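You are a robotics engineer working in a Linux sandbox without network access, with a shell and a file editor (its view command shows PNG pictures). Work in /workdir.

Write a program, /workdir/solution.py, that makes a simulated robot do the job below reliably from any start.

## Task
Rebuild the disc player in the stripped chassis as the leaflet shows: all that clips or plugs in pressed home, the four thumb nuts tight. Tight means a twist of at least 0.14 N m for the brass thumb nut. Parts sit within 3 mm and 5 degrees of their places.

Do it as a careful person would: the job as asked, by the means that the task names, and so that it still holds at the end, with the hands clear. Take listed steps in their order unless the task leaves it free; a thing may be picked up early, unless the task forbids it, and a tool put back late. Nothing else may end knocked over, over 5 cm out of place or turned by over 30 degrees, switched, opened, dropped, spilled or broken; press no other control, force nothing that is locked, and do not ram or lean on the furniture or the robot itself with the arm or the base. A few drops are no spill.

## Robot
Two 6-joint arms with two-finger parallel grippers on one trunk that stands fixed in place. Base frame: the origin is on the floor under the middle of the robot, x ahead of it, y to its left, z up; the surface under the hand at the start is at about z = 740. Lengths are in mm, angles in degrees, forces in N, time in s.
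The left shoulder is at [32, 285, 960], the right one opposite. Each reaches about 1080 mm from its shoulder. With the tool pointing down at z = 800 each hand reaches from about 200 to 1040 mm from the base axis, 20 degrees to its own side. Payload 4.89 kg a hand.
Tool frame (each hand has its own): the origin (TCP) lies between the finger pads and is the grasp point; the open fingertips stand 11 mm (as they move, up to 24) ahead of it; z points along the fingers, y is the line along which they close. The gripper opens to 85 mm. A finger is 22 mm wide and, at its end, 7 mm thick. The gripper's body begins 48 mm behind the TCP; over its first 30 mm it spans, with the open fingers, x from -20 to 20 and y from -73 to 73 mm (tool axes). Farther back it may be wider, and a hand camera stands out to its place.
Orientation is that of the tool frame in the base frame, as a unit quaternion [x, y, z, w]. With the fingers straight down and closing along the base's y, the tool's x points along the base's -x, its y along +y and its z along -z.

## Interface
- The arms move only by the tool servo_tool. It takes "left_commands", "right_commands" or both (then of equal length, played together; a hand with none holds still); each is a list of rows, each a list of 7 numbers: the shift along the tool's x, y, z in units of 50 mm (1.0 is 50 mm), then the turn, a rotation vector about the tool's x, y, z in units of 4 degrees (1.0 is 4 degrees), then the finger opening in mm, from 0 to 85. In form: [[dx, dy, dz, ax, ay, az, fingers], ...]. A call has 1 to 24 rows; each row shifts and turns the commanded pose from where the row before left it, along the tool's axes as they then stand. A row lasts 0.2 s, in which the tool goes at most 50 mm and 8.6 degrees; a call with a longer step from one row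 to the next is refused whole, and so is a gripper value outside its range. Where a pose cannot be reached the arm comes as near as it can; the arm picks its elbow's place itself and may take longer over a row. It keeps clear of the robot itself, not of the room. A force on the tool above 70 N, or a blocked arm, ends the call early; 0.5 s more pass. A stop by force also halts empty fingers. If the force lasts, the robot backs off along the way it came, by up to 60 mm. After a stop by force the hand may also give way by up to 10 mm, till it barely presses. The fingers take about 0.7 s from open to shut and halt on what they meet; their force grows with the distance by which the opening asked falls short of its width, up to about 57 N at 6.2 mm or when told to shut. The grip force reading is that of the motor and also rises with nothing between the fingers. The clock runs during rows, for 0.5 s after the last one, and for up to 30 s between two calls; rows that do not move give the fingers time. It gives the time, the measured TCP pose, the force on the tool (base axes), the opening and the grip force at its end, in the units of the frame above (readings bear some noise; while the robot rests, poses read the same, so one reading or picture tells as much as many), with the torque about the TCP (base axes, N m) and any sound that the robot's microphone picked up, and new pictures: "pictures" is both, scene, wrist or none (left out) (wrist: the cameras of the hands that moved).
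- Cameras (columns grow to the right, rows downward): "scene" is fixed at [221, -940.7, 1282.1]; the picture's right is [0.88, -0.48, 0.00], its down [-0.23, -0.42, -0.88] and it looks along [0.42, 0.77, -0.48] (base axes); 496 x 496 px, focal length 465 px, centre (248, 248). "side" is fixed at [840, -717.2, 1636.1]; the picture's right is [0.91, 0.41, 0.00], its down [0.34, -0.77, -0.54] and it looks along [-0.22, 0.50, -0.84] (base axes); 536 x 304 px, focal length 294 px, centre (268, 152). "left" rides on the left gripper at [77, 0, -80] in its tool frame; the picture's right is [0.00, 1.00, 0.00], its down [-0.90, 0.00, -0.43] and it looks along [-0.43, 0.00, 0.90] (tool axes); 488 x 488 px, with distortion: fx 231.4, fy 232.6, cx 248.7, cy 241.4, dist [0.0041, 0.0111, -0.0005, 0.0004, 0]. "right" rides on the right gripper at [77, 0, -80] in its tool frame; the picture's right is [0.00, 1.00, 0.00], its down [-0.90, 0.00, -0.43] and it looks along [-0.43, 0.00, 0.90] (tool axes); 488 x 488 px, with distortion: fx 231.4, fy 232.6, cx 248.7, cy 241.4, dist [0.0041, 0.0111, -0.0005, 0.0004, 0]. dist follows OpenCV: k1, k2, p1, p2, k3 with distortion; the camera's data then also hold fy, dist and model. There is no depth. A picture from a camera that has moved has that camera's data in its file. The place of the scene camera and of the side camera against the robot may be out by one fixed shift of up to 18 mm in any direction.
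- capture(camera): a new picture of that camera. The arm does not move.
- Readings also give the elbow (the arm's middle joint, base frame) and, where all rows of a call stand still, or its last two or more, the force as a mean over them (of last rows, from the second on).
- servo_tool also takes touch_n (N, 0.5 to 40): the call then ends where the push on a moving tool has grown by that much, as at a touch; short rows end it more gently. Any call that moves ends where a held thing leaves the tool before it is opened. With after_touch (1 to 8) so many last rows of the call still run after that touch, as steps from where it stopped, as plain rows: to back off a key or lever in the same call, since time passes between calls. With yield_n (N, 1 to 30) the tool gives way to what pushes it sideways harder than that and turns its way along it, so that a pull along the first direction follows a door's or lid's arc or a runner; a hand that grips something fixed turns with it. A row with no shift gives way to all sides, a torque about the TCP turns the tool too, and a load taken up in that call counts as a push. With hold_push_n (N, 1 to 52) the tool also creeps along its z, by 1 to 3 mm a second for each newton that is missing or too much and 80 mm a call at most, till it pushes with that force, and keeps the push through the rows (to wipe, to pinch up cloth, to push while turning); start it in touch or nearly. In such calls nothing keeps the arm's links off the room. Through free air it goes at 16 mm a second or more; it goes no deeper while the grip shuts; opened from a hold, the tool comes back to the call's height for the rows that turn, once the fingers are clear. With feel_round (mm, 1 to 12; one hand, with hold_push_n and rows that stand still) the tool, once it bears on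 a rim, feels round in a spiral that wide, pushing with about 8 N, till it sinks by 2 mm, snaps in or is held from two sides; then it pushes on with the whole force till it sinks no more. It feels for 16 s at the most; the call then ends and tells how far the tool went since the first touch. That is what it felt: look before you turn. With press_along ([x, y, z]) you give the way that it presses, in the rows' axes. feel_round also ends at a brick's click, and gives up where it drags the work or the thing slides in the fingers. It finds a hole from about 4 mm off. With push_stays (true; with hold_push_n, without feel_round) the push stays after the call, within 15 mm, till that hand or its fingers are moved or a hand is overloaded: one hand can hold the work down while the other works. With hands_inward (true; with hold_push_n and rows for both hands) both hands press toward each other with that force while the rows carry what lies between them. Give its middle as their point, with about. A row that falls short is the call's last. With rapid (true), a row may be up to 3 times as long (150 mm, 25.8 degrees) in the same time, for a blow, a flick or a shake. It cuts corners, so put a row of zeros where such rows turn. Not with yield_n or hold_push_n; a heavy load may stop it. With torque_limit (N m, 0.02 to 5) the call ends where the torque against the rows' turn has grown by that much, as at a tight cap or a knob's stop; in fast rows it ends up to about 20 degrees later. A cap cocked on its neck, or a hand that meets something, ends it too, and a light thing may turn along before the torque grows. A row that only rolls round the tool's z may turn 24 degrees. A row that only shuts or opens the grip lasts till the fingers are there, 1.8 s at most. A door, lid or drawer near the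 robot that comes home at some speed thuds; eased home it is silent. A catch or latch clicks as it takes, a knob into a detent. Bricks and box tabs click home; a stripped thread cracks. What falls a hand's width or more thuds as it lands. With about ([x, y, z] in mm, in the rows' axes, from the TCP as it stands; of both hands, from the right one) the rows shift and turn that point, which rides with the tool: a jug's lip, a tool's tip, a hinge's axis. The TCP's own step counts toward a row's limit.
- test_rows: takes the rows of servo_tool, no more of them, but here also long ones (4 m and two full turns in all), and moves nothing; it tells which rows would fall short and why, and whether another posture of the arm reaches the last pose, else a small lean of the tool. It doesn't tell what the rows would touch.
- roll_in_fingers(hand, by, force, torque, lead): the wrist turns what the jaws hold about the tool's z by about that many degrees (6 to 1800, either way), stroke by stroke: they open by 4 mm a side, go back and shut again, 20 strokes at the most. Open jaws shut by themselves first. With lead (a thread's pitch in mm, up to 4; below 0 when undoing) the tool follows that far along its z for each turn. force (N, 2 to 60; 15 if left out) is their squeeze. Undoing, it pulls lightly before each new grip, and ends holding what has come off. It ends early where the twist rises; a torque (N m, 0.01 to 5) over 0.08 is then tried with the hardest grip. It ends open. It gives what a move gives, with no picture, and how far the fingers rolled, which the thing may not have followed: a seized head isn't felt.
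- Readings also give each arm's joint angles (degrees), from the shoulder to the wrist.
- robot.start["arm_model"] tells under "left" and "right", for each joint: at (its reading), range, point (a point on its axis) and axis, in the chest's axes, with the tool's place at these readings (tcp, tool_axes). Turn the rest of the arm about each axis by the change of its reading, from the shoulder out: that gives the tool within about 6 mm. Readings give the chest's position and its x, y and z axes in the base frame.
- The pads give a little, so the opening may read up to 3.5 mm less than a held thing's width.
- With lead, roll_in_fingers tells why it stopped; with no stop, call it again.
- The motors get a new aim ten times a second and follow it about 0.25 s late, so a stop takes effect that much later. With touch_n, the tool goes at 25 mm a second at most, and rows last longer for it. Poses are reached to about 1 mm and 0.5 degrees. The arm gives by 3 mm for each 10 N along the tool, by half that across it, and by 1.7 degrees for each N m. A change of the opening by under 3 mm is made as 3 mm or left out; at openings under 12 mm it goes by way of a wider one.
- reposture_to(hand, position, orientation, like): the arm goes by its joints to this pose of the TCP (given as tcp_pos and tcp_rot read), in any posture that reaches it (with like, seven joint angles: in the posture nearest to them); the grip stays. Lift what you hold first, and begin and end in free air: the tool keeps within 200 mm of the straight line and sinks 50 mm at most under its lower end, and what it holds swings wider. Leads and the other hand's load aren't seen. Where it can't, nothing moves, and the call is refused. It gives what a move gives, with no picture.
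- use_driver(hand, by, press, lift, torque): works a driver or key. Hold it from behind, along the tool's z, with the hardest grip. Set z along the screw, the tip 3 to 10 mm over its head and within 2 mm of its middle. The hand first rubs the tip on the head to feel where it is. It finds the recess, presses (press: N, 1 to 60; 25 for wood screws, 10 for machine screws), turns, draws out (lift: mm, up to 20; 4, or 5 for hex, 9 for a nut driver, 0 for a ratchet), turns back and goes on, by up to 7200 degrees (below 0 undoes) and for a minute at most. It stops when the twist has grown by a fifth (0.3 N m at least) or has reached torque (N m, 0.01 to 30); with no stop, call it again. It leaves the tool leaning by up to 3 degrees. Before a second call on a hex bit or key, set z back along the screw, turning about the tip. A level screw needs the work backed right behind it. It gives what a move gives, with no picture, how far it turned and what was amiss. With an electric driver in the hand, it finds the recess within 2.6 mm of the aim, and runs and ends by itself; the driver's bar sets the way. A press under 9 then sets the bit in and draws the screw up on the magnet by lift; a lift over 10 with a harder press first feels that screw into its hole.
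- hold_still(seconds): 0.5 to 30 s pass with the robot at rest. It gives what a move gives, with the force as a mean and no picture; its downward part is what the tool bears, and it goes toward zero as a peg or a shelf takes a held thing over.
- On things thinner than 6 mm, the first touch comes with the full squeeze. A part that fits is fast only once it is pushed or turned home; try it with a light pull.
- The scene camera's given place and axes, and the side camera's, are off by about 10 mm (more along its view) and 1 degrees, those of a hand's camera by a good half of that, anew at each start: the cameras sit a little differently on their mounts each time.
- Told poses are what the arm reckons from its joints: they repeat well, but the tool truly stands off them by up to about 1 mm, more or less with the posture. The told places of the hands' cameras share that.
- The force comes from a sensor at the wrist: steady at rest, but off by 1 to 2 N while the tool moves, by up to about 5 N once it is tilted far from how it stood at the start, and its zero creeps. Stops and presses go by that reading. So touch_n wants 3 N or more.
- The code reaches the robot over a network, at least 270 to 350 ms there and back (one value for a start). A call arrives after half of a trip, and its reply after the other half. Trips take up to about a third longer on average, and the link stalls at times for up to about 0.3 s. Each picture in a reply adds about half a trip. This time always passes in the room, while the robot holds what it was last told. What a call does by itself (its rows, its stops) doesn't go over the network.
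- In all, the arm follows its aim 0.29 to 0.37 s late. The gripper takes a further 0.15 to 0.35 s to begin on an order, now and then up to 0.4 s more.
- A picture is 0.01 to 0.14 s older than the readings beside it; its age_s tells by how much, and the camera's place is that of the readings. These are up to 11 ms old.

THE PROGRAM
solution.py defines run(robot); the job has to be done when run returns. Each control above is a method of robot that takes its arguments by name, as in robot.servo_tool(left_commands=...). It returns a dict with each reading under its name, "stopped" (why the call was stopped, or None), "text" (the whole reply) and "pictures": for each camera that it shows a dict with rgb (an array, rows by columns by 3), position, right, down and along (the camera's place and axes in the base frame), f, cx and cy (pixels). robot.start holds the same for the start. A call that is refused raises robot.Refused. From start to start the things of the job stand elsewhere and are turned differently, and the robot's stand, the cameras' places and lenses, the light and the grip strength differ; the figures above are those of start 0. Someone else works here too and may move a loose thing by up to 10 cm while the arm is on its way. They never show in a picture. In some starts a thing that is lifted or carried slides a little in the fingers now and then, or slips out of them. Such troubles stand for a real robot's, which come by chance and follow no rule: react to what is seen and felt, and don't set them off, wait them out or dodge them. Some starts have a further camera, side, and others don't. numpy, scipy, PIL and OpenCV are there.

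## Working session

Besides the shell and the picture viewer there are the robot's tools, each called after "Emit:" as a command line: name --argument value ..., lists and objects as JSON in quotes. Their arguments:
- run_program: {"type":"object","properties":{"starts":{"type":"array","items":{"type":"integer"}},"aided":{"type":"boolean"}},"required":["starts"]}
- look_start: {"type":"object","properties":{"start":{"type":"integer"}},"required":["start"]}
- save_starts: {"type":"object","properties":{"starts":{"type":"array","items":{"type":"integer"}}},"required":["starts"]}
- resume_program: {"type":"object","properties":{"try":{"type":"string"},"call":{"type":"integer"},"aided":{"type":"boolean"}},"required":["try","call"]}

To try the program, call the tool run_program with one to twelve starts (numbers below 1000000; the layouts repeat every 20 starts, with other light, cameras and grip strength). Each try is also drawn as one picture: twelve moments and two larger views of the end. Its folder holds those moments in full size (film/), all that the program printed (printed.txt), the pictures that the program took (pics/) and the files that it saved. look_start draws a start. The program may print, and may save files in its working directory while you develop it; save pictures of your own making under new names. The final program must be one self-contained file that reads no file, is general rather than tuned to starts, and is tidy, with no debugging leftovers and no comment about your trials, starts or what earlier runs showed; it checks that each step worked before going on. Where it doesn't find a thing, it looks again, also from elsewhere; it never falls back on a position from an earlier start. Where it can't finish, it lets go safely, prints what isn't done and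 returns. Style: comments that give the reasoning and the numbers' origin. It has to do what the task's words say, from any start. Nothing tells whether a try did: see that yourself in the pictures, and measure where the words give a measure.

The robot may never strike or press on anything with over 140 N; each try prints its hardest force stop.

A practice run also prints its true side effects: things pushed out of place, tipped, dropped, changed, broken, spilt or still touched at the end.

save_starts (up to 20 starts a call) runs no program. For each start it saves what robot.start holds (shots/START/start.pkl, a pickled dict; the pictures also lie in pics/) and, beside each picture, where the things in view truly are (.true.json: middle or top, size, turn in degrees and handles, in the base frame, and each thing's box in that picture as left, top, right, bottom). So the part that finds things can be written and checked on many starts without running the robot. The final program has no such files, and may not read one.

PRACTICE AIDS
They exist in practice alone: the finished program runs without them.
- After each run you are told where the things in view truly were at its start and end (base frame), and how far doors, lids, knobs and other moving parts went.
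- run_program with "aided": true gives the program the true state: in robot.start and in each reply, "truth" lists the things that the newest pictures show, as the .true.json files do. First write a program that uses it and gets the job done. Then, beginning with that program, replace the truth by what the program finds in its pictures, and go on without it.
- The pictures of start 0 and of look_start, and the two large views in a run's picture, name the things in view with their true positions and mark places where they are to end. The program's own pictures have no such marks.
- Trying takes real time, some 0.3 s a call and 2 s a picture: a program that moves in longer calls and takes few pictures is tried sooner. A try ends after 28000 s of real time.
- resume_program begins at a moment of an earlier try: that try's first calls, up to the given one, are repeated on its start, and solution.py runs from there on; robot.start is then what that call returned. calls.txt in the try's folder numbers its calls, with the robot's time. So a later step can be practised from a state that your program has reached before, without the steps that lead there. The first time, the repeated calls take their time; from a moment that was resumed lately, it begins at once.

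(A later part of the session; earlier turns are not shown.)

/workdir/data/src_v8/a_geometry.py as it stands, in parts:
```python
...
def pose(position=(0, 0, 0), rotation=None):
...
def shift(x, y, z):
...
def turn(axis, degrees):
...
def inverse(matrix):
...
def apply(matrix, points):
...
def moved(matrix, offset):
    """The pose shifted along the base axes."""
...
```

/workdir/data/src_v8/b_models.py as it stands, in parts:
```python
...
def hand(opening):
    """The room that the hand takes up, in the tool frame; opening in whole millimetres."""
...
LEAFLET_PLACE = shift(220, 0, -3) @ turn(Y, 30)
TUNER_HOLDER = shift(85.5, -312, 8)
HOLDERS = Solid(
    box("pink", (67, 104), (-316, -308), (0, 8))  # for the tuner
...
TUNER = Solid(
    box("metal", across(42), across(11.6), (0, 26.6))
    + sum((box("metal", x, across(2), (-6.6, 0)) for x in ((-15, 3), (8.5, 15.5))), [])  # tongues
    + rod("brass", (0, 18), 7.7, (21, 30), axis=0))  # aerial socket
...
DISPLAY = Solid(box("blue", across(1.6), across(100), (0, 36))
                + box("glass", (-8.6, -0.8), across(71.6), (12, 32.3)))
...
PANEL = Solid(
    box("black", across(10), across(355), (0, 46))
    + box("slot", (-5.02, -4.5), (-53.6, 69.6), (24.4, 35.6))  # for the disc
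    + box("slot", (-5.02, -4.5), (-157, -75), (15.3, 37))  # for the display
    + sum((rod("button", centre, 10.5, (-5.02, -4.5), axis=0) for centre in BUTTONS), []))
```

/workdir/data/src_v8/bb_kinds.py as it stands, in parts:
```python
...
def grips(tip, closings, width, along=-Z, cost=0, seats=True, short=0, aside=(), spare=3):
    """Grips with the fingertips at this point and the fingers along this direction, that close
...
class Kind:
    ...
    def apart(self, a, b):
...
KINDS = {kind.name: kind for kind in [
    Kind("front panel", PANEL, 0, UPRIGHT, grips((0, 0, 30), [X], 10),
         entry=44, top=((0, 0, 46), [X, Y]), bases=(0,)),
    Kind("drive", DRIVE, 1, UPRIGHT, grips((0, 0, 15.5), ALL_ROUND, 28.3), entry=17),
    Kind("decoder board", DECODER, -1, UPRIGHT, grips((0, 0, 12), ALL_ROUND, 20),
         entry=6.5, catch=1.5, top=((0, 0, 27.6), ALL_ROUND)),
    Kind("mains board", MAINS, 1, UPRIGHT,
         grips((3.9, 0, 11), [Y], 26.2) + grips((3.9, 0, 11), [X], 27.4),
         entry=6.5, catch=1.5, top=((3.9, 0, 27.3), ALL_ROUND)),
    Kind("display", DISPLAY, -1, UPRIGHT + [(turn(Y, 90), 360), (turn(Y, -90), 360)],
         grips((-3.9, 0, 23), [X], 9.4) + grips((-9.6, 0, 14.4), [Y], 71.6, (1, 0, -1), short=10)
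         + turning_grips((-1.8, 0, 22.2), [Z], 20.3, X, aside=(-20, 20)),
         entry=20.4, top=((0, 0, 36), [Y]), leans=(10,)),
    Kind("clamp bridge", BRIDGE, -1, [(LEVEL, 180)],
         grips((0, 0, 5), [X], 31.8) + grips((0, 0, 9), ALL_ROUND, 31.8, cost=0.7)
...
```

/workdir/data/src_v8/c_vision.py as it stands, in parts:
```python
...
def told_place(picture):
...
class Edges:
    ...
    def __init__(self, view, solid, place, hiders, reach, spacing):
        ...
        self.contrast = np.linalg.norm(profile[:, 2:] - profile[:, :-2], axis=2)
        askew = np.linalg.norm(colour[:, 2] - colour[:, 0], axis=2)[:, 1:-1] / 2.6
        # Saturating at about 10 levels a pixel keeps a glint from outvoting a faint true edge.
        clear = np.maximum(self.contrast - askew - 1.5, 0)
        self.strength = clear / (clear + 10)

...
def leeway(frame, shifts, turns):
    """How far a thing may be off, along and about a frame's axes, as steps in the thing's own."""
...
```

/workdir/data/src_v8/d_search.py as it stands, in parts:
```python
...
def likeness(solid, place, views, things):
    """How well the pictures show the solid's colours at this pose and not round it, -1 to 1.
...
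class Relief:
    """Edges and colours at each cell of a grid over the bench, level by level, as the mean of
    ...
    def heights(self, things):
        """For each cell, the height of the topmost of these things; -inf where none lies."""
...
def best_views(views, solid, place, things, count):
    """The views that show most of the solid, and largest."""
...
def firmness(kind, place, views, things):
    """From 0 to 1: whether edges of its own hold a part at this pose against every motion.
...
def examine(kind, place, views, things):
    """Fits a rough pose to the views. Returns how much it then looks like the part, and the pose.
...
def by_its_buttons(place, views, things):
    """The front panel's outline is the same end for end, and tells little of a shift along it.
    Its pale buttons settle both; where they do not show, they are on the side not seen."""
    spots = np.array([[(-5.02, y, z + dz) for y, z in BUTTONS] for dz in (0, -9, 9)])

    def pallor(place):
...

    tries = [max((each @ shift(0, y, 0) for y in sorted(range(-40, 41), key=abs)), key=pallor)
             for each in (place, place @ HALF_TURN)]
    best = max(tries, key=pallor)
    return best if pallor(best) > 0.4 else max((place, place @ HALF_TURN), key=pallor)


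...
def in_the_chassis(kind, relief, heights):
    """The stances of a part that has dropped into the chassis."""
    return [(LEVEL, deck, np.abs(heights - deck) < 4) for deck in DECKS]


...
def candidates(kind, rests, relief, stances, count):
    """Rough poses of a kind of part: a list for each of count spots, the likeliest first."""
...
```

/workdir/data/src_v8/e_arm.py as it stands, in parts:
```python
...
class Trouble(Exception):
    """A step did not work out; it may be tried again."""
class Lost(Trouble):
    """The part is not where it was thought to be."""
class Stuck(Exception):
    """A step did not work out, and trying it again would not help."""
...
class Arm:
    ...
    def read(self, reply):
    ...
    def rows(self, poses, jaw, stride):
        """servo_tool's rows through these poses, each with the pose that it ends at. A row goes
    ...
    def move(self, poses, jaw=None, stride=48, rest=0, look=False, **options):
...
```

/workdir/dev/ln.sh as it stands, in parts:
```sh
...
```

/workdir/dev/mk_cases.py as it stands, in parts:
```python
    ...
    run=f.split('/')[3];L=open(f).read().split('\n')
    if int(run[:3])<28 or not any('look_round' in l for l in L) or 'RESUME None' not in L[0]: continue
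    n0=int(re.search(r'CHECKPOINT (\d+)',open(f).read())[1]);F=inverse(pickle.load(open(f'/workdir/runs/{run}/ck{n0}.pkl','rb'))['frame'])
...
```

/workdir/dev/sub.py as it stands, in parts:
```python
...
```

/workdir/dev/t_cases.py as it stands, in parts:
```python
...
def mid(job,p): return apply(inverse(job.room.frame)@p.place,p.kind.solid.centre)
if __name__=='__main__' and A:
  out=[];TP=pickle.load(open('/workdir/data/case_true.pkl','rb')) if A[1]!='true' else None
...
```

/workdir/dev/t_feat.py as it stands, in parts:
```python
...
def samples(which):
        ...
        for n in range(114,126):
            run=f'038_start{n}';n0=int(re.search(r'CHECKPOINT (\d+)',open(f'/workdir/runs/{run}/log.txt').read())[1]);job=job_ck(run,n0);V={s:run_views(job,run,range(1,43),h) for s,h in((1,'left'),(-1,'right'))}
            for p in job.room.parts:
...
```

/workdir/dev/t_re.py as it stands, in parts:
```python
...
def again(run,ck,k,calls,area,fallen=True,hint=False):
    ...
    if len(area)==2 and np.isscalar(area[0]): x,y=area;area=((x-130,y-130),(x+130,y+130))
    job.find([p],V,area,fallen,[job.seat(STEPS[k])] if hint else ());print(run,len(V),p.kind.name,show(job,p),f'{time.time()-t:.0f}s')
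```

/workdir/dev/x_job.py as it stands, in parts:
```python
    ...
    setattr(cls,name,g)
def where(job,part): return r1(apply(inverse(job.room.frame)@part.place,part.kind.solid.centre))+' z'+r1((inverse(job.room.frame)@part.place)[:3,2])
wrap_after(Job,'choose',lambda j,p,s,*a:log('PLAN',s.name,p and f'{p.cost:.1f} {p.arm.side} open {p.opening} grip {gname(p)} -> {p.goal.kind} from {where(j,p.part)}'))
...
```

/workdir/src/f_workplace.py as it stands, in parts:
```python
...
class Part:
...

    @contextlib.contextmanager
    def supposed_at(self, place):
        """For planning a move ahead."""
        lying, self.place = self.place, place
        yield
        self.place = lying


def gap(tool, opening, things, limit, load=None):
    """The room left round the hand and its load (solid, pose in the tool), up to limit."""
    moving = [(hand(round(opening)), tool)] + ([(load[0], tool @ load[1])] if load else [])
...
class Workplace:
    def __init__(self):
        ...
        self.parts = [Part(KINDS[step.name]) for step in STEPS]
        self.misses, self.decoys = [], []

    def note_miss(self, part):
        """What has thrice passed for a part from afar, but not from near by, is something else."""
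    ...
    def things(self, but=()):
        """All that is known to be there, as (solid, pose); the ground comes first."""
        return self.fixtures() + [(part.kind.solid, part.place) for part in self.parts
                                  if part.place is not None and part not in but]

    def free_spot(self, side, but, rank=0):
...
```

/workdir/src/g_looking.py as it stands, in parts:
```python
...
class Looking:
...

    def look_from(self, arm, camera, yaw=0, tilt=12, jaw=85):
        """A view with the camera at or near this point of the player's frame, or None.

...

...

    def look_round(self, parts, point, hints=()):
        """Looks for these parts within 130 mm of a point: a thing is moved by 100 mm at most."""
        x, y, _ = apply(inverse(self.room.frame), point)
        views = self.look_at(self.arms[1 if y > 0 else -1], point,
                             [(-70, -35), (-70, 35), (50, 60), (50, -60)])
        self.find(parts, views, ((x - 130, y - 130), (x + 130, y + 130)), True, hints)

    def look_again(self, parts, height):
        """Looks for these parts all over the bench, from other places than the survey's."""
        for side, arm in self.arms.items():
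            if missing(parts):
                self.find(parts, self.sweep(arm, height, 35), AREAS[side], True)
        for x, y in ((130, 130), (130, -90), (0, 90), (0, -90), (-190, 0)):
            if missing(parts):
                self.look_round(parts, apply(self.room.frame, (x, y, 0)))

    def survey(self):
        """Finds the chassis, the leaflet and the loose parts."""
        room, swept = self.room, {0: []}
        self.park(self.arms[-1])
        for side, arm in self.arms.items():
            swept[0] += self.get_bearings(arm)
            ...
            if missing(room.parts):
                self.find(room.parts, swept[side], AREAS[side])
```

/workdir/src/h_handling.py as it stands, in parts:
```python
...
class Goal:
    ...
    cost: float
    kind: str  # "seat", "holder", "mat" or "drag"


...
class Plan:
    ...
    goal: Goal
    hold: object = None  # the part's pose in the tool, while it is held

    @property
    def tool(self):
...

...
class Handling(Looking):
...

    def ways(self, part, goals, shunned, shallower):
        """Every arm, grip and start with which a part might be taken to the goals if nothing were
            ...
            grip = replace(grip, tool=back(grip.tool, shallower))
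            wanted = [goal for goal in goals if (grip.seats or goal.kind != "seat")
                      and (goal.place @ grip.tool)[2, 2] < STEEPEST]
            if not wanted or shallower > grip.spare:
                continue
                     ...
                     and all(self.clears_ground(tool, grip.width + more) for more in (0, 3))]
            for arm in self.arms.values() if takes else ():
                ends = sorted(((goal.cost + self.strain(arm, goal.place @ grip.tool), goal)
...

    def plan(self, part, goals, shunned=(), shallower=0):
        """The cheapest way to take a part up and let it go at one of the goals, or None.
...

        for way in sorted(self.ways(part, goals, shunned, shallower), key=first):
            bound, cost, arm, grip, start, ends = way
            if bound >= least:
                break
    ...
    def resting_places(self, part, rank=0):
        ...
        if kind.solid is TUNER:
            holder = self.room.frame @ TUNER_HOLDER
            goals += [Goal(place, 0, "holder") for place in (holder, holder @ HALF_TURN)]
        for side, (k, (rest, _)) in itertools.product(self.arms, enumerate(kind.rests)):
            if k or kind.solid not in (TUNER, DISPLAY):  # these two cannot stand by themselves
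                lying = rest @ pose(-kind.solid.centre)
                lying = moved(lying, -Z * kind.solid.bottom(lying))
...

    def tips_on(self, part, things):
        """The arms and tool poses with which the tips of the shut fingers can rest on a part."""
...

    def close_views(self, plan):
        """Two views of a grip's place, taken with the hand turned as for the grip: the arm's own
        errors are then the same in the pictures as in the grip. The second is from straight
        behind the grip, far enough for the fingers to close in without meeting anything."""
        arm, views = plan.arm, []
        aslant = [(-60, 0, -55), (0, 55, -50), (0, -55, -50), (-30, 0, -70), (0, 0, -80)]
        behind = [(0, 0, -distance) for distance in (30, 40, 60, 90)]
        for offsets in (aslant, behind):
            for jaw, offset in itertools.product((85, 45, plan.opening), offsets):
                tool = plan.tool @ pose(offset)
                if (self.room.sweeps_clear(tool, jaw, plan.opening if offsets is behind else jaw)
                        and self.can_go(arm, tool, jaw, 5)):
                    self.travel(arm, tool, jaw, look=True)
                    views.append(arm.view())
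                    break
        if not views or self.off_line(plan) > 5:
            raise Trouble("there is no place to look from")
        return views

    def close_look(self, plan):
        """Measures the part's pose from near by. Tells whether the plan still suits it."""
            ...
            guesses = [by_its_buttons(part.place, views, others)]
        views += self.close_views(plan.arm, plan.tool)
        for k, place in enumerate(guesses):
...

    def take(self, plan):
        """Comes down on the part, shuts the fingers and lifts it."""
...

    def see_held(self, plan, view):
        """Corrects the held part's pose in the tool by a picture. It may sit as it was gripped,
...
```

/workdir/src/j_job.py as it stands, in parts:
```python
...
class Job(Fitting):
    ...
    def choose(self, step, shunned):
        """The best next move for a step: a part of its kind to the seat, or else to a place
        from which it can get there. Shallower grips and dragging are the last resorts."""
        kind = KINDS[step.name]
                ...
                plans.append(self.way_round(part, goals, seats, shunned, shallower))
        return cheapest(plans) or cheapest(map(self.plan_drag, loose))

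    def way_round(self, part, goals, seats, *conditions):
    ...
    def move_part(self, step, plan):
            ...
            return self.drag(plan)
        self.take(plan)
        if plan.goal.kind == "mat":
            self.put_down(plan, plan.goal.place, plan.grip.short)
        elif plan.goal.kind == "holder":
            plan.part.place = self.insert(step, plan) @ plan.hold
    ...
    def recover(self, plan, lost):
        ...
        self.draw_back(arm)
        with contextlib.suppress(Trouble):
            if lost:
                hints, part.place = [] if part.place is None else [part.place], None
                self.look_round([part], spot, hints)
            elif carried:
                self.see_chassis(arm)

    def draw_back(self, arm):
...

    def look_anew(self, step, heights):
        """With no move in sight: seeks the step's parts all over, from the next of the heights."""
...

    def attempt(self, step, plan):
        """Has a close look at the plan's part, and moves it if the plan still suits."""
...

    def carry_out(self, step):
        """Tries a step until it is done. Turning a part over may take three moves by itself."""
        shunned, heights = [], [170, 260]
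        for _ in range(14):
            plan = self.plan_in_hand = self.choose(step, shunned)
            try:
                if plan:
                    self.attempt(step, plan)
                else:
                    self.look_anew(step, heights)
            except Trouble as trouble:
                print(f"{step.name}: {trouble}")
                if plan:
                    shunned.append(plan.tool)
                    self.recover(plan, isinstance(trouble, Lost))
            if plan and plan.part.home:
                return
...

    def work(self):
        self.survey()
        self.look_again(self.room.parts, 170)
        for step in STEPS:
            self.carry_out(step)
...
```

```bash
cd /workdir && python3 - <<'E'
exec(open('dev/sub.py').read())
sub('c','askew = np.linalg','uneven = np.linalg');sub('c','self.contrast - askew','self.contrast - uneven')
between('h','    def close_views(','    def close_look(','''    def close_views(self, plan):
        """Two views of a grip's place, taken with the hand turned as for the grip: the arm's own
        errors are then the same in the pictures as in the grip. They are taken from far enough
        for the fingers to close in there."""
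        arm, views = plan.arm, []
        for offsets in ([(-60, 0, -55), (0, 55, -50), (0, -55, -50), (-30, 0, -70), (0, 0, -80)],
                        [(0, 0, -30), (0, 0, -40), (0, 0, -60)]):
            for jaw, offset in itertools.product((85, 45), offsets):
                tool = plan.tool @ pose(offset)
                if self.can_go(arm, tool, jaw, 5) and self.room.sweeps_clear(tool, jaw, plan.opening):
                    self.travel(arm, tool, jaw, look=True)
                    views.append(arm.view())
                    break
        if not views:
            raise Trouble("there is no place to look from")
        return views

''')
sub('h','self.close_views(plan.arm, plan.tool)','self.close_views(plan)')
between('h','    def take(self, plan):','    def see_held(','''    def grasp(self, plan):
        """Comes down on the part and shuts the fingers. Returns the part's pose in the tool."""
        arm, grip, tool = plan.arm, plan.grip, plan.tool
        arm.move([back(tool, -(inverse(tool) @ arm.aim)[2, 3])], plan.opening, rest=2)
        if not arm.move([tool], stride=5, touch_n=6) and apart(arm.tool, tool)[0] > 2.5:
            raise Lost("the fingers met something")
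        arm.settle(tool, (1.2, 1.2, 0.7))
        hold = inverse(arm.tool) @ plan.start
        arm.move([], 0, rest=3)
        # The pads give by up to 3.5 mm, and a damper by 3 mm more.
        if not max(grip.width - 6.5, 1.5) < arm.opening < grip.width + 1.5:
            arm.move([], plan.opening, rest=1)
            raise Lost("the fingers did not close on it")
        return shift(0, -(hold @ grip.tool)[1, 3], 0) @ hold  # the pads have centred it

    def take(self, plan):
        """Grasps the part and lifts it. None weighs over 3 N."""
        arm, unloaded = plan.arm, plan.arm.force[2]
        hold = self.grasp(plan)
        lifted = arm.move([moved(arm.aim, 20 * Z)], stride=5, touch_n=25)
        if not lifted or unloaded - arm.force[2] > 7:
            arm.move([plan.tool], stride=3, touch_n=25)
            arm.move([], plan.opening, rest=1)
            raise Lost("it does not come free")
        plan.hold = hold

    def hand_over(self, plan):
        """Holds the part out for the other hand to take. The plan then goes on as that hand's."""
        part, giver, onward = plan.part, plan.arm, plan.onward
        self.bring_over(plan, plan.goal.place, 0)
        part.place = onward.start = giver.tool @ plan.hold
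        with self.holding_still(giver):
            try:
                freedom = leeway(pose(part.kind.solid.centre), [1.5] * 3, (0.3, 1, 0.3))
                onward.start, _ = fit(part.kind.solid, part.place, self.close_views(onward),
                                      freedom, self.room.things(but=[part])[1:])
                onward.hold = self.grasp(onward)
            finally:
                if onward.hold is None:
                    self.withdraw(onward.arm)
        self.let_go(plan)
        vars(plan).update(vars(onward), start=self.room.frame @ HOLDER_OF[part.kind.solid])
        with self.holding_still(plan.arm):
            self.withdraw(giver)

    def withdraw(self, arm):
        arm.move([back(arm.aim, 50)], stride=15)
        self.park(arm)

''')
sub('h','''    hold: object = None  # the part's pose in the tool, while it is held
''','''    hold: object = None  # the part's pose in the tool, while it is held
    onward: object = None  # the other hand's plan, if the part is to be handed over
''')
sub('h','''"seat", "holder", "mat" or "drag"''','''"seat", "holder", "mat", "hand" or "drag"''')
sub('h','def ways(self, part, goals, shunned, shallower):','def ways(self, part, goals, shunned, shallower, arms):')
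sub('h','for arm in self.arms.values() if takes else ():','for arm in arms if takes else ():')
sub('h','def plan(self, part, goals, shunned=(), shallower=0):','def plan(self, part, goals, shunned=(), shallower=0, arms=()):')
sub('h','''        for way in sorted(self.ways(part, goals, shunned, shallower), key=first):
            bound, cost, arm, grip, start, ends = way
''','''        ways = self.ways(part, goals, shunned, shallower, arms or self.arms.values())
        for bound, cost, arm, grip, start, ends in sorted(ways, key=first):
''')
sub('h','self.room.frame @ TUNER_HOLDER','self.room.frame @ HOLDER_OF[TUNER]')
sub('h','''            if k or kind.solid not in (TUNER, DISPLAY):  # these two cannot stand by themselves
''','''            if k or kind.solid not in HOLDER_OF:  # what has a holder cannot stand by itself
''')
sub('h','''    def tips_on(self''','''    def plan_handover(self, part, seats, shunned):
        """For a flat part that has fallen over: a plan to lift it by its edges and hold it out,
        so that the other hand can take it by its faces. Each hand then leans by 45 degrees to
        its own side. None if there is no such plan."""
        plans = []
        for side, giver in self.arms.items() if part.kind.solid in (DISPLAY, PANEL) else ():
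            between = self.room.frame @ shift(-60, 0, 150) @ turn(X, -side * 45)
            places = [between @ turn(Z, yaw) @ pose(-part.kind.solid.centre) for yaw in (-90, 90)]
            plan = self.plan(part, [Goal(each, 0, "hand") for each in places], shunned, 0, [giver])
            if plan:
                with part.supposed_at(plan.goal.place):
                    plan.onward = self.plan(part, seats, arms=[self.arms[-side]])
                plans.append(plan.onward and plan)
        return cheapest(plans)

    def tips_on(self''')
sub('b','TUNER_HOLDER = shift(85.5, -312, 8)\n','')
open('src/b_models.py','a').write('HOLDER_OF = {TUNER: shift(85.5, -312, 8), DISPLAY: shift(153, -372, 0), PANEL: shift(157, 40, 0)}\n')
sub('f','''        self.misses, self.decoys = [], []
''','''        self.misses, self.decoys = [], []
        self.still_hands = []  # a hand that holds something out
''')
sub('f','''        return self.fixtures() + [(part.kind.solid, part.place) for part in self.parts
                                  if part.place is not None and part not in but]
''','''        parts = [part for part in self.parts if part.place is not None and part not in but]
        return self.fixtures() + self.still_hands + [(part.kind.solid, part.place) for part in parts]
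''')
sub('g','''    def look_from(self''','''    @contextlib.contextmanager
    def holding_still(self, arm):
        """Lets an arm stay over the bench while the other one moves."""
        self.active, self.room.still_hands = None, [(hand(round(arm.opening)), arm.tool)]
        try:
            yield
        finally:
            self.active, self.room.still_hands = arm, []

    def look_from(self''')
E
sed -i 's/TUNER_HOLDER/HOLDER_OF[TUNER]/g' dev/*.py
```

```text
(no output)
```

```bash
cd /workdir && python3 - <<'E'
exec(open('dev/sub.py').read())
sub('h','turn(X, -side * 45)','turn(X, side * 45)')
sub('h','''"hand" or "drag"
''','''"hand" or "drag"

    def admits(self, grip):
        suits = {"seat": grip.seats, "hand": abs(grip.tool[1, 3]) > 35}  # the middle must be free
        return suits.get(self.kind, True) and (self.place @ grip.tool)[2, 2] < STEEPEST
''')
sub('h','''            wanted = [goal for goal in goals if (grip.seats or goal.kind != "seat")
                      and (goal.place @ grip.tool)[2, 2] < STEEPEST]
''','''            wanted = [goal for goal in goals if goal.admits(grip)]
''')
sub('bb','''    Kind("front panel", PANEL, 0, UPRIGHT, grips((0, 0, 30), [X], 10),
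         entry=44, top=((0, 0, 46), [X, Y]), bases=(0,)),
''','''    Kind("front panel", PANEL, 0, UPRIGHT,
         grips((0, 0, 30), [X], 10)
         + sum((turning_grips((way * 4, y, 23), [Z], 46, way * X, cost=abs(y) / 100)
                for way in (-1, 1) for y in (-90, -45, 45, 90)), []),
         entry=44, top=((0, 0, 46), [X, Y]), bases=(0,),
         falls=[(turn(Z, -25) @ turn(Y, roll), 50) for roll in (-90, 90)]),  # it keeps its heading
''')
sub('bb','''UPRIGHT + [(turn(Y, 90), 360), (turn(Y, -90), 360)],''','''UPRIGHT + [(turn(Y, 90), 360)],''')
sub('bb','''X, aside=(-20, 20)),
         entry=20.4, top=((0, 0, 36), [Y]), leans=(10,)),
''','''X, aside=(-36, -20, 20, 36))
         + sum((turning_grips((depth, way * 38, 18), [Z], 36, (-1, -way * lean, 0), cost=lean)
                for way in (-1, 1) for depth, lean in ((-6.5, 0), (-2.5, 0.6))), []),
         entry=20.4, top=((0, 0, 36), [Y]), leans=(10,), falls=[(turn(Y, -90), 360)]),
''')
sub('d','''    """The front panel's outline is the same end for end, and tells little of a shift along it.
    Its pale buttons settle both; where they do not show, they are on the side not seen."""
''','''    """The front panel's outline does not tell its face from its back, and little of a shift along
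    it. Its pale buttons settle both; where they do not show, they are on the side not seen."""
''')
sub('d','''    tries = [max((each @ shift(0, y, 0) for y in sorted(range(-40, 41), key=abs)), key=pallor)
             for each in (place, place @ HALF_TURN)]
    best = max(tries, key=pallor)
    return best if pallor(best) > 0.4 else max((place, place @ HALF_TURN), key=pallor)
''','''    # If it stands, it may have been set down end for end; if it has fallen, it has only rolled.
    rolled_over = pose(2 * PANEL.centre) @ turn(Y, 180)
    ways = place, place @ (HALF_TURN if place[2, 2] > 0.9 else rolled_over)
    best = max((each @ shift(0, y, 0) for each in ways for y in sorted(range(-40, 41), key=abs)),
               key=pallor)
    return best if pallor(best) > 0.4 else max(ways, key=pallor)
''')
sub('d','''    """The stances of a part that has dropped into the chassis."""
    return [(LEVEL, deck, np.abs(heights - deck) < 4) for deck in DECKS]
''','''    """The stances of a part that has dropped into the chassis. The panel stays on top of it."""
    if kind.solid is PANEL:
        return [(turn(X, degrees), base, np.isfinite(heights))
                for degrees in (-4, 0, 4) for base in (40, 50, 59)]
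    return [(LEVEL, deck, np.abs(heights - deck) < 4) for deck in DECKS]
''')
sub('j','''        return cheapest(plans) or cheapest(map(self.plan_drag, loose))
''','''        return (cheapest(plans)
                or cheapest(self.plan_handover(part, seats, shunned) for part in loose)
                or cheapest(map(self.plan_drag, loose)))
''')
sub('j','Shallower grips and dragging are the last resorts.','Shallower grips, a second hand and dragging come last.')
E
for n in 126 127 135 136 137; do grep -A7 "DROP display" runs/039_start$n/log.txt | grep -E "DROP|j85|look_round" | cut -c1-90;grep -E "CHECKPOINT.*step 1[67]" runs/039_start$n/log.txt | cut -c1-30; done; for n in 128 131 132 133 135; do echo $n; grep -A22 "DROP front" runs/039_start$n/log.txt | grep -E "DROP|look_round|seen" | cut -c1-120; grep -E "CHECKPOINT.*step 17" runs/039_start$n/log.txt| cut -c1-30; done; cat runs/039_start128/pics/754_left.json | head -c 600
```

```text
DROP display [28.0,-196.3,131.0]
  633 t2225 r 13r j85  @ [18.8,-234.9,99.0] F [1.2,-0.3,0.4] M [0.03,0.17,0.0] o 85.1 0.0 
   look_round ['[-22.1,-214.6,5.3] z[0.3,1.0,-0.0]']
CHECKPOINT 621 step 16 display
CHECKPOINT 793 step 17 front p
DROP display [129.0,-407.4,109.3]
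  571 t2035 r 11r j85  @ [118.1,-438.8,109.9] F [0.5,0.6,-0.2] M [-0.1,0.08,0.02] o 84.7 0
   look_round ['[201.8,-403.1,4.9] z[0.9,0.4,-0.0]']
CHECKPOINT 557 step 16 display
DROP display [-2.7,-167.8,129.3]
  627 t2442 r 13r j85  @ [-12.6,-210.1,110.6] F [-0.2,1.4,-1.2] M [-0.18,0.03,0.03] o 84.9
   look_round ['[-27.1,-202.9,38.2] z[-1.0,-0.0,0.0]']
CHECKPOINT 615 step 16 display
CHECKPOINT 803 step 17 front p
DROP display [-1.5,-174.1,128.5]
  648 t2626 r 13r j85  @ [-14.1,-206.8,107.0] F [-0.9,-0.4,1.1] M [0.04,-0.15,0.04] o 85.1
   look_round [False]
CHECKPOINT 635 step 16 display
DROP display [147.1,-329.9,169.9]
  782 t2666 r 21r j85  @ [137.9,-368.4,111.2] F [0.4,-0.3,-0.7] M [0.04,0.12,0.0] o 85.1 0
   look_round ['[195.0,-368.1,8.7] z[0.7,0.7,-0.2]']
CHECKPOINT 769 step 16 display
CHECKPOINT 924 step 17 front p
128
DROP front panel [-17.4,21.8,140.2]
   look_round ['[-117.2,-6.7,21.1] z[0.1,0.2,1.0]']
   look_round [False]
   look_round ['[206.7,65.4,24.4] z[-0.1,0.0,1.0]']
CHECKPOINT 578 step 17 front p
131
DROP front panel [26.0,4.2,140.4]
   look_round [False]
   look_round ['[206.9,190.9,23.3] z[-0.1,-0.0,1.0]']
   seen False [208.6,190.2,17.9] z[-0.2,-0.0,1.0] truth-belief [-160.6,-187.3,39.6]
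   seen True [208.0,189.8,18.4] z[-0.2,-0.0,1.0] truth-belief [-160.0,-187.0,39.1]
CHECKPOINT 647 step 17 front p
132
DROP front panel [127.0,41.4,134.8]
   look_round [False]
   look_round [False]
   look_round [False]
   look_round [False]
   look_round [False]
   look_round [False]
   look_round ['[195.9,33.7,24.5] z[-0.1,0.0,1.0]']
CHECKPOINT 530 step 17 front p
133
DROP front panel [14.1,-1.3,142.9]
   look_round [False]
   look_round ['[209.2,72.3,22.8] z[-0.1,-0.0,1.0]']
   seen False [210.6,71.7,23.0] z[-0.0,0.0,1.0] truth-belief [-164.9,-71.8,41.6]
CHECKPOINT 495 step 17 front p
135
DROP front panel [42.2,33.9,141.1]
   look_round [False]
   look_round ['[207.3,191.5,23.7] z[-0.1,-0.0,1.0]']
   seen False [210.2,190.9,17.2] z[-0.2,-0.0,1.0] truth-belief [-145.4,-162.0,39.4]
   seen True [210.1,191.1,16.1] z[-0.2,0.0,1.0] truth-belief [-145.3,-162.2,40.5]
CHECKPOINT 803 step 17 front p
{"position": [570.9, 82.2, 1012.8], "right": [-0.0033, 1.0, -0.0038], "down": [0.9719, 0.004, 0.2354], "along": [0.2354, -0.003, -0.9719], "f": 231.4, "cx": 248.7, "cy": 241.4, "fy": 232.6, "dist": [0.0041, 0.0111, -0.0005, 0.0004, 0], "model": "radial", "age_s": 0.087}
```

```bash
cd /workdir && cat > dev/t_fell.py <<'E'
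# python3 dev/t_fell.py WHAT RUN... : search again in the four views after each DROP, then plan
exec(open('/workdir/dev/t_re.py').read())
import re
def pics_after(run,job,line):
    m=re.search(r'@ (\S+)',line);tcp=apply(job.room.frame,eval(m[1]));side={'l':'left','r':'right'}[line.split()[2]];n=int(line.split()[0])
    fs=sorted(_g.glob(f'/workdir/runs/{run}/pics/*_{side}.json'),key=lambda f:int(os.path.basename(f).split('_')[0]));N=[int(os.path.basename(f).split('_')[0]) for f in fs]
    arm=job.arms[1 if side=='left' else -1]
    d=[np.linalg.norm((told_place(json.load(open(f)))@inverse(arm.eye.told))[:3,3]-tcp)+1e3*(k<n and 'RESUME None' in open(f'/workdir/runs/{run}/log.txt').readline()) for f,k in zip(fs,N)];i=int(np.argmin(d));return N[i:i+4]
if __name__=='__main__':
  for run in A[1:]:
    L=open(f'/workdir/runs/{run}/log.txt').read().split('\n')
    for i,l in enumerate(L):
        if l.startswith('DROP '+A[0]):
            _,ck,_,k=next(x for x in L[i::-1] if x.startswith('CHECKPOINT')).split()[:4];job=job_ck(run,ck);k=int(k)
            nums=pics_after(run,job,next(x for x in L[i+3:] if 'j85' in x));x,y,_=eval(l.split()[-1]);p=job.room.parts[k];p.place=None;t=time.time()
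            job.find([p],run_views(job,run,nums),((x-130,y-130),(x+130,y+130)),True);print(run,nums,show(job,p),f'{time.time()-t:.0f}s',end=' ');t=time.time()
            plan=job.choose(STEPS[k],());print(plan and (plan.arm.side,gname(plan),plan.goal.kind,round(plan.cost,1)),f'{time.time()-t:.0f}s',flush=True)
E
(python3 dev/t_fell.py display 039_start{126,127,135,136,137} > /tmp/a.txt 2>&1 &) ; python3 dev/t_fell.py front 039_start{128,131,132,133,135}; sleep 20; cat /tmp/a.txt
```

```text
039_start128 [653, 654, 655, 656] False 52s None 0s
039_start131 [724, 725, 726, 727] False 52s None 0s
   scores [np.float64(0.43)]
039_start132 [614, 615, 616, 617] (array([176. ,  40.9,  10.6]), array([ 0.96, -0.  , -0.27]), array([-0.27,  0.  , -0.96])) 47s ('left', None, 'drag', np.float64(195.9)) 1s
039_start133 [571, 572, 573, 574] False 25s None 0s
039_start135 [888, 889, 890, 891] False 25s None 0s
   scores [np.float64(0.6)]
039_start126 [695, 696, 697, 698] (array([ -22.1, -214.6,    5.3]), array([ 0.27,  0.96, -0.02]), array([0.  , 0.02, 1.  ])) 3s ('left', None, 'drag', np.float64(163.5)) 1s
   scores [np.float64(0.8)]
039_start127 [632, 633, 634, 635] (array([ 201.8, -403.1,    4.9]), array([ 0.93,  0.37, -0.  ]), array([ 0.01, -0.01,  1.  ])) 3s ('right', '9', 'hand', np.float64(1.8)) 0s
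   scores [np.float64(0.59)]
039_start135 [689, 690, 691, 692] (array([ -27.1, -202.9,   38.2]), array([-1.  , -0.02,  0.01]), array([ 0.02, -0.8 ,  0.6 ])) 43s ('right', '10', 'hand', np.float64(3.2)) 0s
039_start136 [711, 712, 713, 714] False 72s None 0s
   scores [np.float64(0.64)]
039_start137 [846, 847, 848, 849] (array([ 194.9, -368.1,    8.7]), array([ 0.67,  0.71, -0.19]), array([0.27, 0.01, 0.96])) 4s ('right', '9', 'hand', np.float64(1.8)) 0s
```

```bash
cd /workdir && grep -c "DRAG \[" runs/03[3-8]*/log.txt | grep -v ":0"; cat > /tmp/p.py <<'E'
__name__='x';exec(open('/workdir/dev/t_fell.py').read())
ims=[]
_ex=examine
for run,ck,nums,(x,y),tr in [('039_start128',578,range(653,657),(-17,22),(41.9,26.8,64.5)),('039_start131',647,range(724,728),(26,4),(47.9,2.8,57.5)),('039_start133',495,range(571,575),(14,-1),(45.7,-.1,64.6)),('039_start135',803,range(888,892),(42,34),(64.3,29.4,56.7))]:
    job=job_ck(run,ck);R=job.room;p=R.parts[17];p.place=None;V=run_views(job,run,nums);K=p.kind
    whole=Relief(V,R.frame,((x-130,y-130),(x+130,y+130)),[(LEAFLET,R.frame@R.leaflet)])
    things=[e for e in R.things() if e[0] not in(GROUND,FURNITURE)];covers=[e for e in things if e[0] is not HOLDERS]
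    sp=candidates(K,K.falls,whole,in_the_chassis(K,whole,whole.heights(covers)),4);best=[]
    for s in sp[:3]:
        sc,pl=examine(K,s[0],V,things);p.place=pl;vs=best_views(V,PANEL,pl,things,5)
        print(run,round(sc,2),show(job,p),'firm',round(firmness(K,pl,vs,things),2),'like',round(likeness(PANEL,pl,vs,things),2),tr);best.append((sc,pl))
    pl=max(best,key=first)[1];ims+=[overlay(v,[(PANEL,pl)],0.9) for v in V[1:3]]
pack(ims)
E
python3 /tmp/p.py
```

```text
runs/034_start74/log.txt:3
runs/034_start75/log.txt:5
runs/034_start76/log.txt:1
runs/038_start116/log.txt:1
039_start128 0.04 (array([41.2, 16.8, 57.8]), array([-1.  ,  0.03, -0.05]), array([-0.05, -0.05,  1.  ])) firm 0.01 like 0.48 (41.9, 26.8, 64.5)
039_start131 0.09 (array([73.2,  9.4, 54.5]), array([-1.  ,  0.  ,  0.05]), array([ 0.05, -0.  ,  1.  ])) firm 0.15 like 0.57 (47.9, 2.8, 57.5)
039_start131 0.05 (array([ 61.5, -98.3,  52.9]), array([-0.99, -0.09,  0.14]), array([0.14, 0.04, 0.99])) firm 0.0 like 0.41 (47.9, 2.8, 57.5)
039_start131 0.16 (array([ 32. , 111.7,  63. ]), array([-0.97, -0.15,  0.18]), array([ 0.19, -0.03,  0.98])) firm 0.01 like -0.01 (47.9, 2.8, 57.5)
039_start133 0.02 (array([ 77.8, -24.9,  44.7]), array([-1.  , -0.01,  0.  ]), array([0.  , 0.01, 1.  ])) firm 0.01 like 0.37 (45.7, -0.1, 64.6)
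039_start133 0.21 (array([71.5, 93.4, 67.1]), array([-1.  , -0.  , -0.01]), array([-0.01, -0.01,  1.  ])) firm 0.0 like 0.51 (45.7, -0.1, 64.6)
039_start135 0.1 (array([72.3, 30. , 66.9]), array([-1.  , -0.01,  0.08]), array([ 0.08, -0.11,  0.99])) firm 0.08 like -0.06 (64.3, 29.4, 56.7)
```

View /workdir/view/a.png

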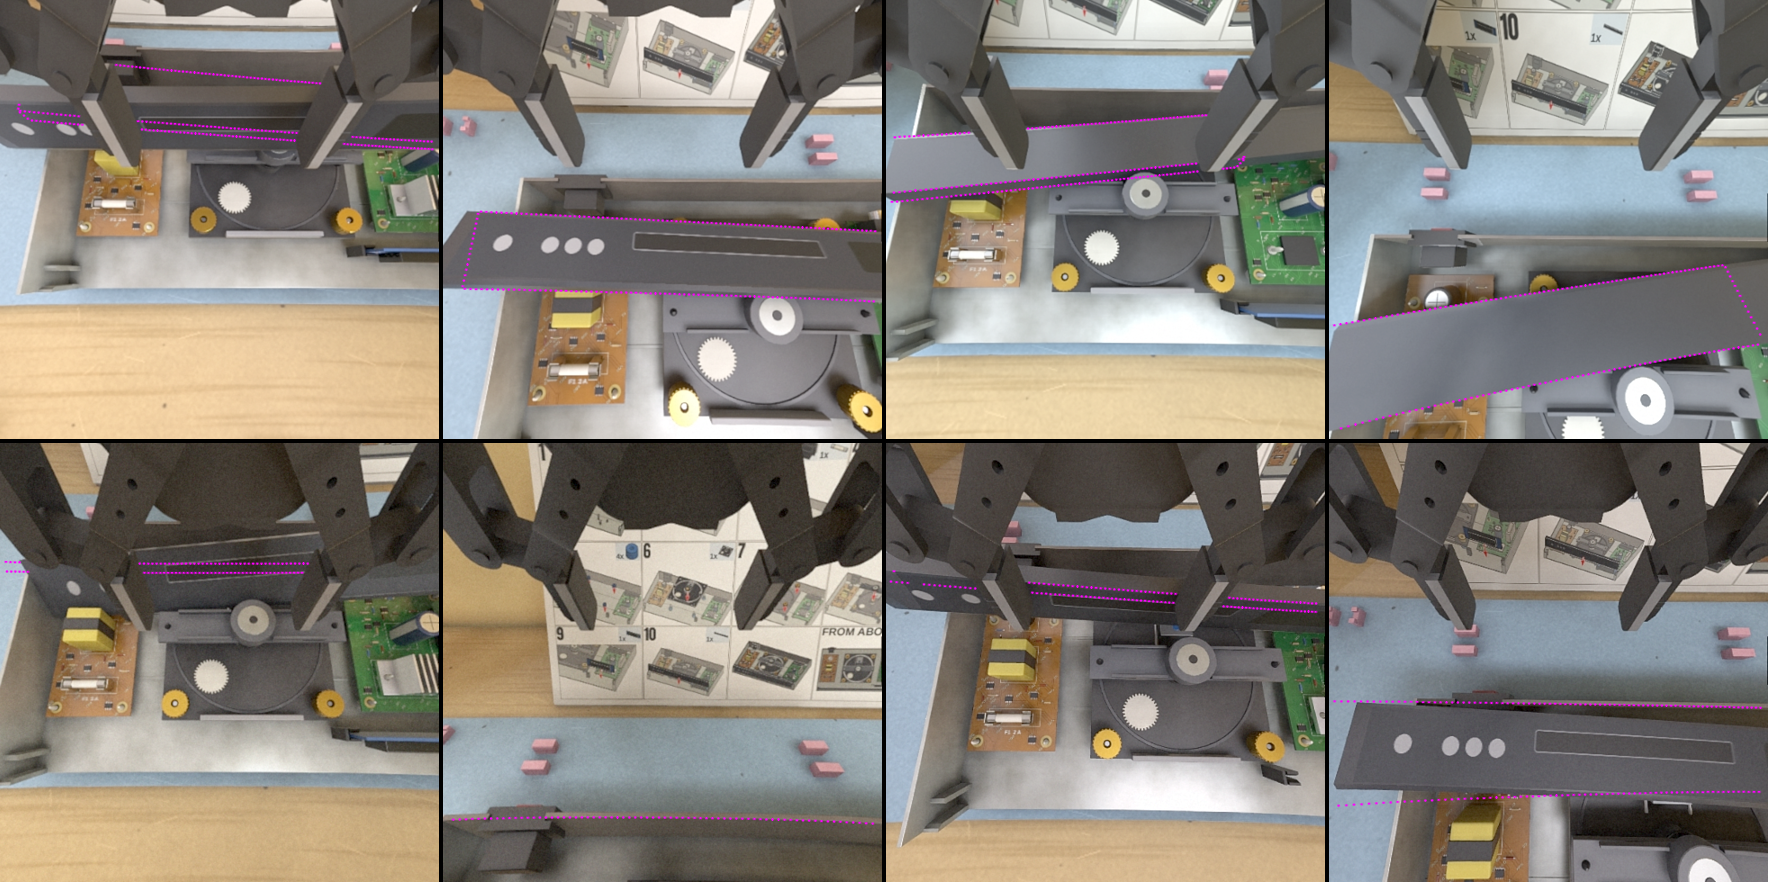

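```bash
cd /workdir && python3 - <<'E'
exec(open('dev/sub.py').read())
between('g','    def look_round(','    def survey(','''    def look_round(self, parts, point, hints=()):
        """Looks for these parts within 130 mm of a point: a thing is moved by 100 mm at most.
        The panel's two ends show together only from farther off."""
        x, y, _ = apply(inverse(self.room.frame), point)
        scale = 1.7 if missing(parts)[0].kind.solid is PANEL else 1
        offsets = scale * np.array([(-70, -35), (-70, 35), (50, 60), (50, -60)])
        views = self.look_at(self.arms[1 if y > 0 else -1], point, offsets, scale * 200)
        self.find(parts, views, ((x - 130, y - 130), (x + 130, y + 130)), True, hints)

    def look_along(self, parts, side, height):
        self.find(parts, self.sweep(self.arms[side], height, 35), AREAS[side], True)

    def searches(self, parts, height):
        """Looks for these parts that together cover the bench, from other places than the
        survey's. Each is a function, to be called while a part is still missing."""
        points = [(130, 130, 0), (130, -90, 0), (0, 90, 0), (0, -90, 0), (-190, 0, 0)]
        return ([functools.partial(self.look_along, parts, side, height) for side in self.arms]
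                + [functools.partial(self.look_round, parts, point)
                   for point in apply(self.room.frame, points)])

''')
sub('g','''                self.find(room.parts, swept[side], AREAS[side])
''','''                self.find(room.parts, swept[side], AREAS[side])
        for look in self.searches(room.parts, 170):
            if missing(room.parts):
                look()
''')
sub('j','''        self.look_again(self.room.parts, 170)
''','')
sub('j','''        self.take(plan)
        if plan.goal.kind == "mat":''','''        self.take(plan)
        if plan.goal.kind == "hand":
            self.hand_over(plan)
        if plan.goal.kind == "mat":''')
sub('j','''        with contextlib.suppress(Trouble):
            if lost:
                hints, part.place = [] if part.place is None else [part.place], None
                self.look_round([part], spot, hints)
            elif carried:
                self.see_chassis(arm)
''','''        with contextlib.suppress(Trouble):
            self.see_chassis(arm)
        if lost:
            hints, part.place = [] if part.place is None else [part.place], None
            with contextlib.suppress(Trouble):
                self.look_round([part], spot, hints)
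''')
between('j','    def look_anew(','    def attempt(','''    def look_anew(self, step, shunned):
        """With no move in sight: seeks the step's parts all over, and returns the first plan that
        comes of it. A find that cannot be moved may well be something else, so the search goes on."""
        loose = self.loose(step)
        for look in self.searches(loose, 170) + self.searches(loose, 260):
            for part in loose:
                part.place = None
            with contextlib.suppress(Trouble):
                look()
            if plan := self.choose(step, shunned):
                return plan
        raise Stuck("it was not found, or cannot be taken as it lies")

''')
between('j','    def carry_out(','    def work(','''    def carry_out(self, step):
        """Tries a step until it is done. Turning a part over may take three moves by itself."""
        shunned = []
        for _ in range(20):
            plan = self.plan_in_hand = self.choose(step, shunned) or self.look_anew(step, shunned)
            try:
                self.attempt(step, plan)
            except Trouble as trouble:
                print(f"{step.name}: {trouble}")
                shunned.append(plan.tool)
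                self.recover(plan, isinstance(trouble, Lost))
            if plan.part.home:
                return
        raise Stuck("it failed too often")

''')
E
sed -i "/wrap_after(Job,'look_again'/d" dev/x_job.py
cat >> dev/x_job.py <<'E'
wrap_after(Job,'look_along',lambda j,r,ps,*a:log('   look_along',[p.place is not None and where(j,p) for p in ps if not p.home]))
wrap_after(Job,'withdraw',lambda j,r,arm:log('   withdrew',arm.side))
E
sed -i "s/+' z'+r1((inverse(job.room.frame)@part.place)\[:3,2\])/&+(' x'+r1((inverse(job.room.frame)@part.place)[:3,0]) if part.kind.solid in(PANEL,DISPLAY) else '')/" dev/x_job.py
cp dev/patch.py dev/patch_all.py
cat > dev/patch.py <<'E'
# practice only: lets the display / panel go early on its way to the seat, several times
_tr=Job.travel;COUNT={};RNG=[None];TIMES=int(open('/workdir/dev/times.txt').read().split()[0]);SEED=int(open('/workdir/dev/times.txt').read().split()[1])
def travel(self,arm,goal,jaw=None,load=None,but=(),look=False):
    RNG[0]=RNG[0] or np.random.default_rng(int(self.robot.start['t'])+SEED)
    if load and COUNT.get(id(but[0]),0)<TIMES and self.plan_in_hand.goal.kind=='seat':
        way=self.room.route(arm,arm.aim,goal,min(arm.opening,85),self.room.things(but),load);rows=way and arm.rows(way[:-1],0,30)
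        if rows and len(rows)>2:
            COUNT[id(but[0])]=COUNT.get(id(but[0]),0)+1;rows=[r for r,_ in rows[:RNG[0].integers(3,min(len(rows),10)+1)]]
            for r in rows[-2:]: r[6]=min(85,arm.opening+12)
            arm.read(self.robot.servo_tool(**{arm.side+'_commands':rows},pictures='none'))
            arm.aim=arm.tool;log('DROP',but[0].kind.name,r1(apply(inverse(self.room.frame),arm.tool[:3,3])))
            arm.move([],min(85,arm.opening+10),rest=3);arm.move([],0,rest=1);raise Lost('dropped on purpose')
    return _tr(self,arm,goal,jaw,load,but,look)
Job.travel=travel
wrap_after(Job,'look_round',lambda j,r,ps,*a:log('TRUTH',[r1(apply(inverse(j.room.frame),t['centre'])) for t in j.robot.last if t['name']==TN[ps[0].kind.name] and 'centre' in t]))
E
echo "2 0" > dev/times.txt; echo 2 > dev/resume.txt; python3 dev/lint.py; cat solution.py
```

```text
unused in_the_chassis {'relief'}
unused askew {'relief'}
layout         return self.fixtures() + self.still_hands + [(part.kind.solid, part.place) for part in parts]
layout                 if self.can_go(arm, tool, jaw, 5) and self.room.sweeps_clear(tool, jaw, plan.opening):
layout         comes of it. A find that cannot be moved may well be something else, so the search goes on."""
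exec(open('/workdir/dev/x_job.py').read())
```

Emit:
resume_program --try "038_start115" --call 363 --aided true

```text
start 115: the program ran to its end; ended at 2388 s after 306 calls; force stops 0; side effects: none; picture: runs/040_start115/film.png
truly, at the start (base frame, mm): stripped player chassis middle [577.0, 25.0, 777.0], turned -90.0 degrees; mains switch block middle [716.0, 417.0, 762.0], turned -90.0 degrees; blue rubber damper middle [557.0, 456.0, 754.0], turned 74.0 degrees; blue rubber damper middle [374.0, 314.0, 746.0], turned 81.0 degrees; blue rubber damper middle [626.0, 406.0, 754.0], turned 36.0 degrees; blue rubber damper middle [769.0, 427.0, 754.0], turned 140.0 degrees; black disc drive middle [547.0, 310.0, 764.0], turned -90.0 degrees; blue display board middle [726.0, -347.0, 766.0], turned -90.0 degrees; black front panel middle [734.0, 65.0, 771.0], turned -90.0 degrees; brown mains board middle [684.0, 315.0, 762.0], turned 0.0 degrees; green decoder board middle [550.0, -237.0, 762.0], turned -90.0 degrees; white ceramic fuse middle [621.0, 449.0, 751.0], turned 63.0 degrees; finned cooler middle [679.0, -365.0, 758.0], turned -54.0 degrees; tuner module middle [679.0, -268.0, 755.0], turned 82.0 degrees; brass thumb nut middle [491.0, -333.0, 754.0], turned 5.0 degrees; brass thumb nut middle [484.0, -367.0, 754.0], turned 80.0 degrees
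truly, at the end (base frame, mm): stripped player chassis middle [576.0, 25.0, 777.0], turned -90.0 degrees; mains switch block middle [668.0, 162.0, 791.0], turned -90.0 degrees; blue rubber damper middle [640.0, -24.0, 769.0], turned 68.0 degrees; blue rubber damper middle [528.0, 89.0, 769.0], turned 50.0 degrees; blue rubber damper middle [640.0, 89.0, 769.0], turned 22.0 degrees; blue rubber damper middle [527.0, -23.0, 769.0], turned 124.0 degrees; black disc drive middle [584.0, 33.0, 791.0], turned -90.0 degrees; blue display board middle [686.0, -250.0, 753.0], turned -37.0 degrees; black front panel middle [734.0, 65.0, 771.0], turned -90.0 degrees; brown mains board middle [584.0, 163.0, 785.0], turned -90.0 degrees; green decoder board middle [590.0, -103.0, 785.0], turned -90.0 degrees; white ceramic fuse middle [544.0, 163.0, 782.0], turned 90.0 degrees; finned cooler middle [549.0, -101.0, 786.0], turned 90.0 degrees; tuner module middle [598.0, -134.0, 790.0], turned -90.0 degrees; brass thumb nut middle [528.0, -23.0, 788.0], turned -123.0 degrees; brass thumb nut middle [528.0, 89.0, 788.0], turned 154.0 degrees
left 2 ['display']
```

```bash
cd /workdir; W=175 dev/ln.sh 040_start115 1 2000 | grep -v -E "^ +[0-9]+ t" | head -40
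```

```text
RESUME ('/workdir/runs/038_start115/ck363.pkl', 16, 18)
CHECKPOINT 363 step 16 display real 2263 cpu 1
PLAN display 1.6 right open 21.4 grip 0 -> seat from [148.7,-372.4,18.2] z[-0.0,0.0,1.0] x[1.0,-0.0,0.0]
   seen True [148.6,-372.3,18.0] z[-0.0,-0.0,1.0] x[1.0,-0.0,0.0] truth-belief [0.4,0.2,0.5]
DROP display [149.3,-372.0,129.3]
display: dropped on purpose
   look_round ['[148.8,-372.3,18.2] z[-0.0,-0.0,1.0] x[1.0,-0.0,0.0]']
TRUTH ['[149.1,-372.1,18.5]']
PLAN display 2.0 right open 21.4 grip 0 -> seat from [148.8,-372.3,18.2] z[-0.0,-0.0,1.0] x[1.0,-0.0,0.0]
   seen True [148.8,-372.7,17.9] z[-0.0,-0.0,1.0] x[1.0,-0.0,0.0] truth-belief [0.2,0.6,0.6]
DROP display [139.5,-354.6,127.1]
display: dropped on purpose
   look_round ['[133.7,-374.1,4.5] z[1.0,0.0,0.0] x[-0.0,0.0,1.0]']
TRUTH ['[134.1,-373.1,12.5]']
   DRAG [120.0,0.0,0.0]
PLAN display 157.4 right open 0 grip None -> drag from [133.7,-374.1,4.5] z[1.0,0.0,0.0] x[-0.0,0.0,1.0]
   seen True [133.3,-373.5,4.6] z[1.0,0.0,0.0] x[-0.0,-0.0,1.0] truth-belief [0.8,0.4,7.9]
   look_round ['[121.4,-373.2,24.1] z[0.9,0.1,-0.4] x[0.4,0.0,0.9]']
TRUTH ['[125.1,-372.1,10.5]']
   DRAG [-60.6,-35.0,0.0]
PLAN display 161.9 right open 0 grip None -> drag from [121.4,-373.2,24.1] z[0.9,0.1,-0.4] x[0.4,0.0,0.9]
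   seen True [121.3,-373.6,23.2] z[0.9,0.1,-0.3] x[0.3,0.0,0.9] truth-belief [3.8,1.4,-12.7]
   look_round ['[124.6,-372.3,10.6] z[-0.9,-0.1,-0.4] x[-0.4,-0.0,0.9]']
TRUTH ['[125.1,-372.1,10.5]']
   DRAG [-60.6,-35.0,0.0]
PLAN display 161.4 right open 0 grip None -> drag from [124.6,-372.3,10.6] z[-0.9,-0.1,-0.4] x[-0.4,-0.0,0.9]
   seen True [124.6,-372.3,10.4] z[-0.9,-0.1,-0.4] x[-0.4,-0.0,0.9] truth-belief [0.4,0.2,0.1]
   look_round ['[124.0,-373.6,5.6] z[1.0,0.0,-0.0] x[0.0,0.0,1.0]']
TRUTH ['[124.1,-373.1,5.5]']
   DRAG [-60.6,-35.0,0.0]
PLAN display 160.9 right open 0 grip None -> drag from [124.0,-373.6,5.6] z[1.0,0.0,-0.0] x[0.0,0.0,1.0]
   seen True [124.1,-373.6,4.8] z[1.0,0.0,0.0] x[-0.0,-0.0,1.0] truth-belief [-0.0,0.5,0.7]
   look_round ['[123.0,-375.6,5.8] z[1.0,0.0,-0.0] x[0.0,-0.0,1.0]']
TRUTH ['[123.1,-375.1,5.5]']
   DRAG [-60.6,-35.0,0.0]
PLAN display 161.8 right open 0 grip None -> drag from [123.0,-375.6,5.8] z[1.0,0.0,-0.0] x[0.0,-0.0,1.0]
   seen True [123.3,-375.3,4.8] z[1.0,0.0,0.0] x[-0.0,-0.0,1.0] truth-belief [-0.3,0.2,0.7]
   look_round ['[122.0,-376.6,5.7] z[1.0,0.0,-0.0] x[0.0,-0.0,1.0]']
TRUTH ['[122.1,-376.1,5.5]']
   DRAG [-60.6,-35.0,0.0]
```

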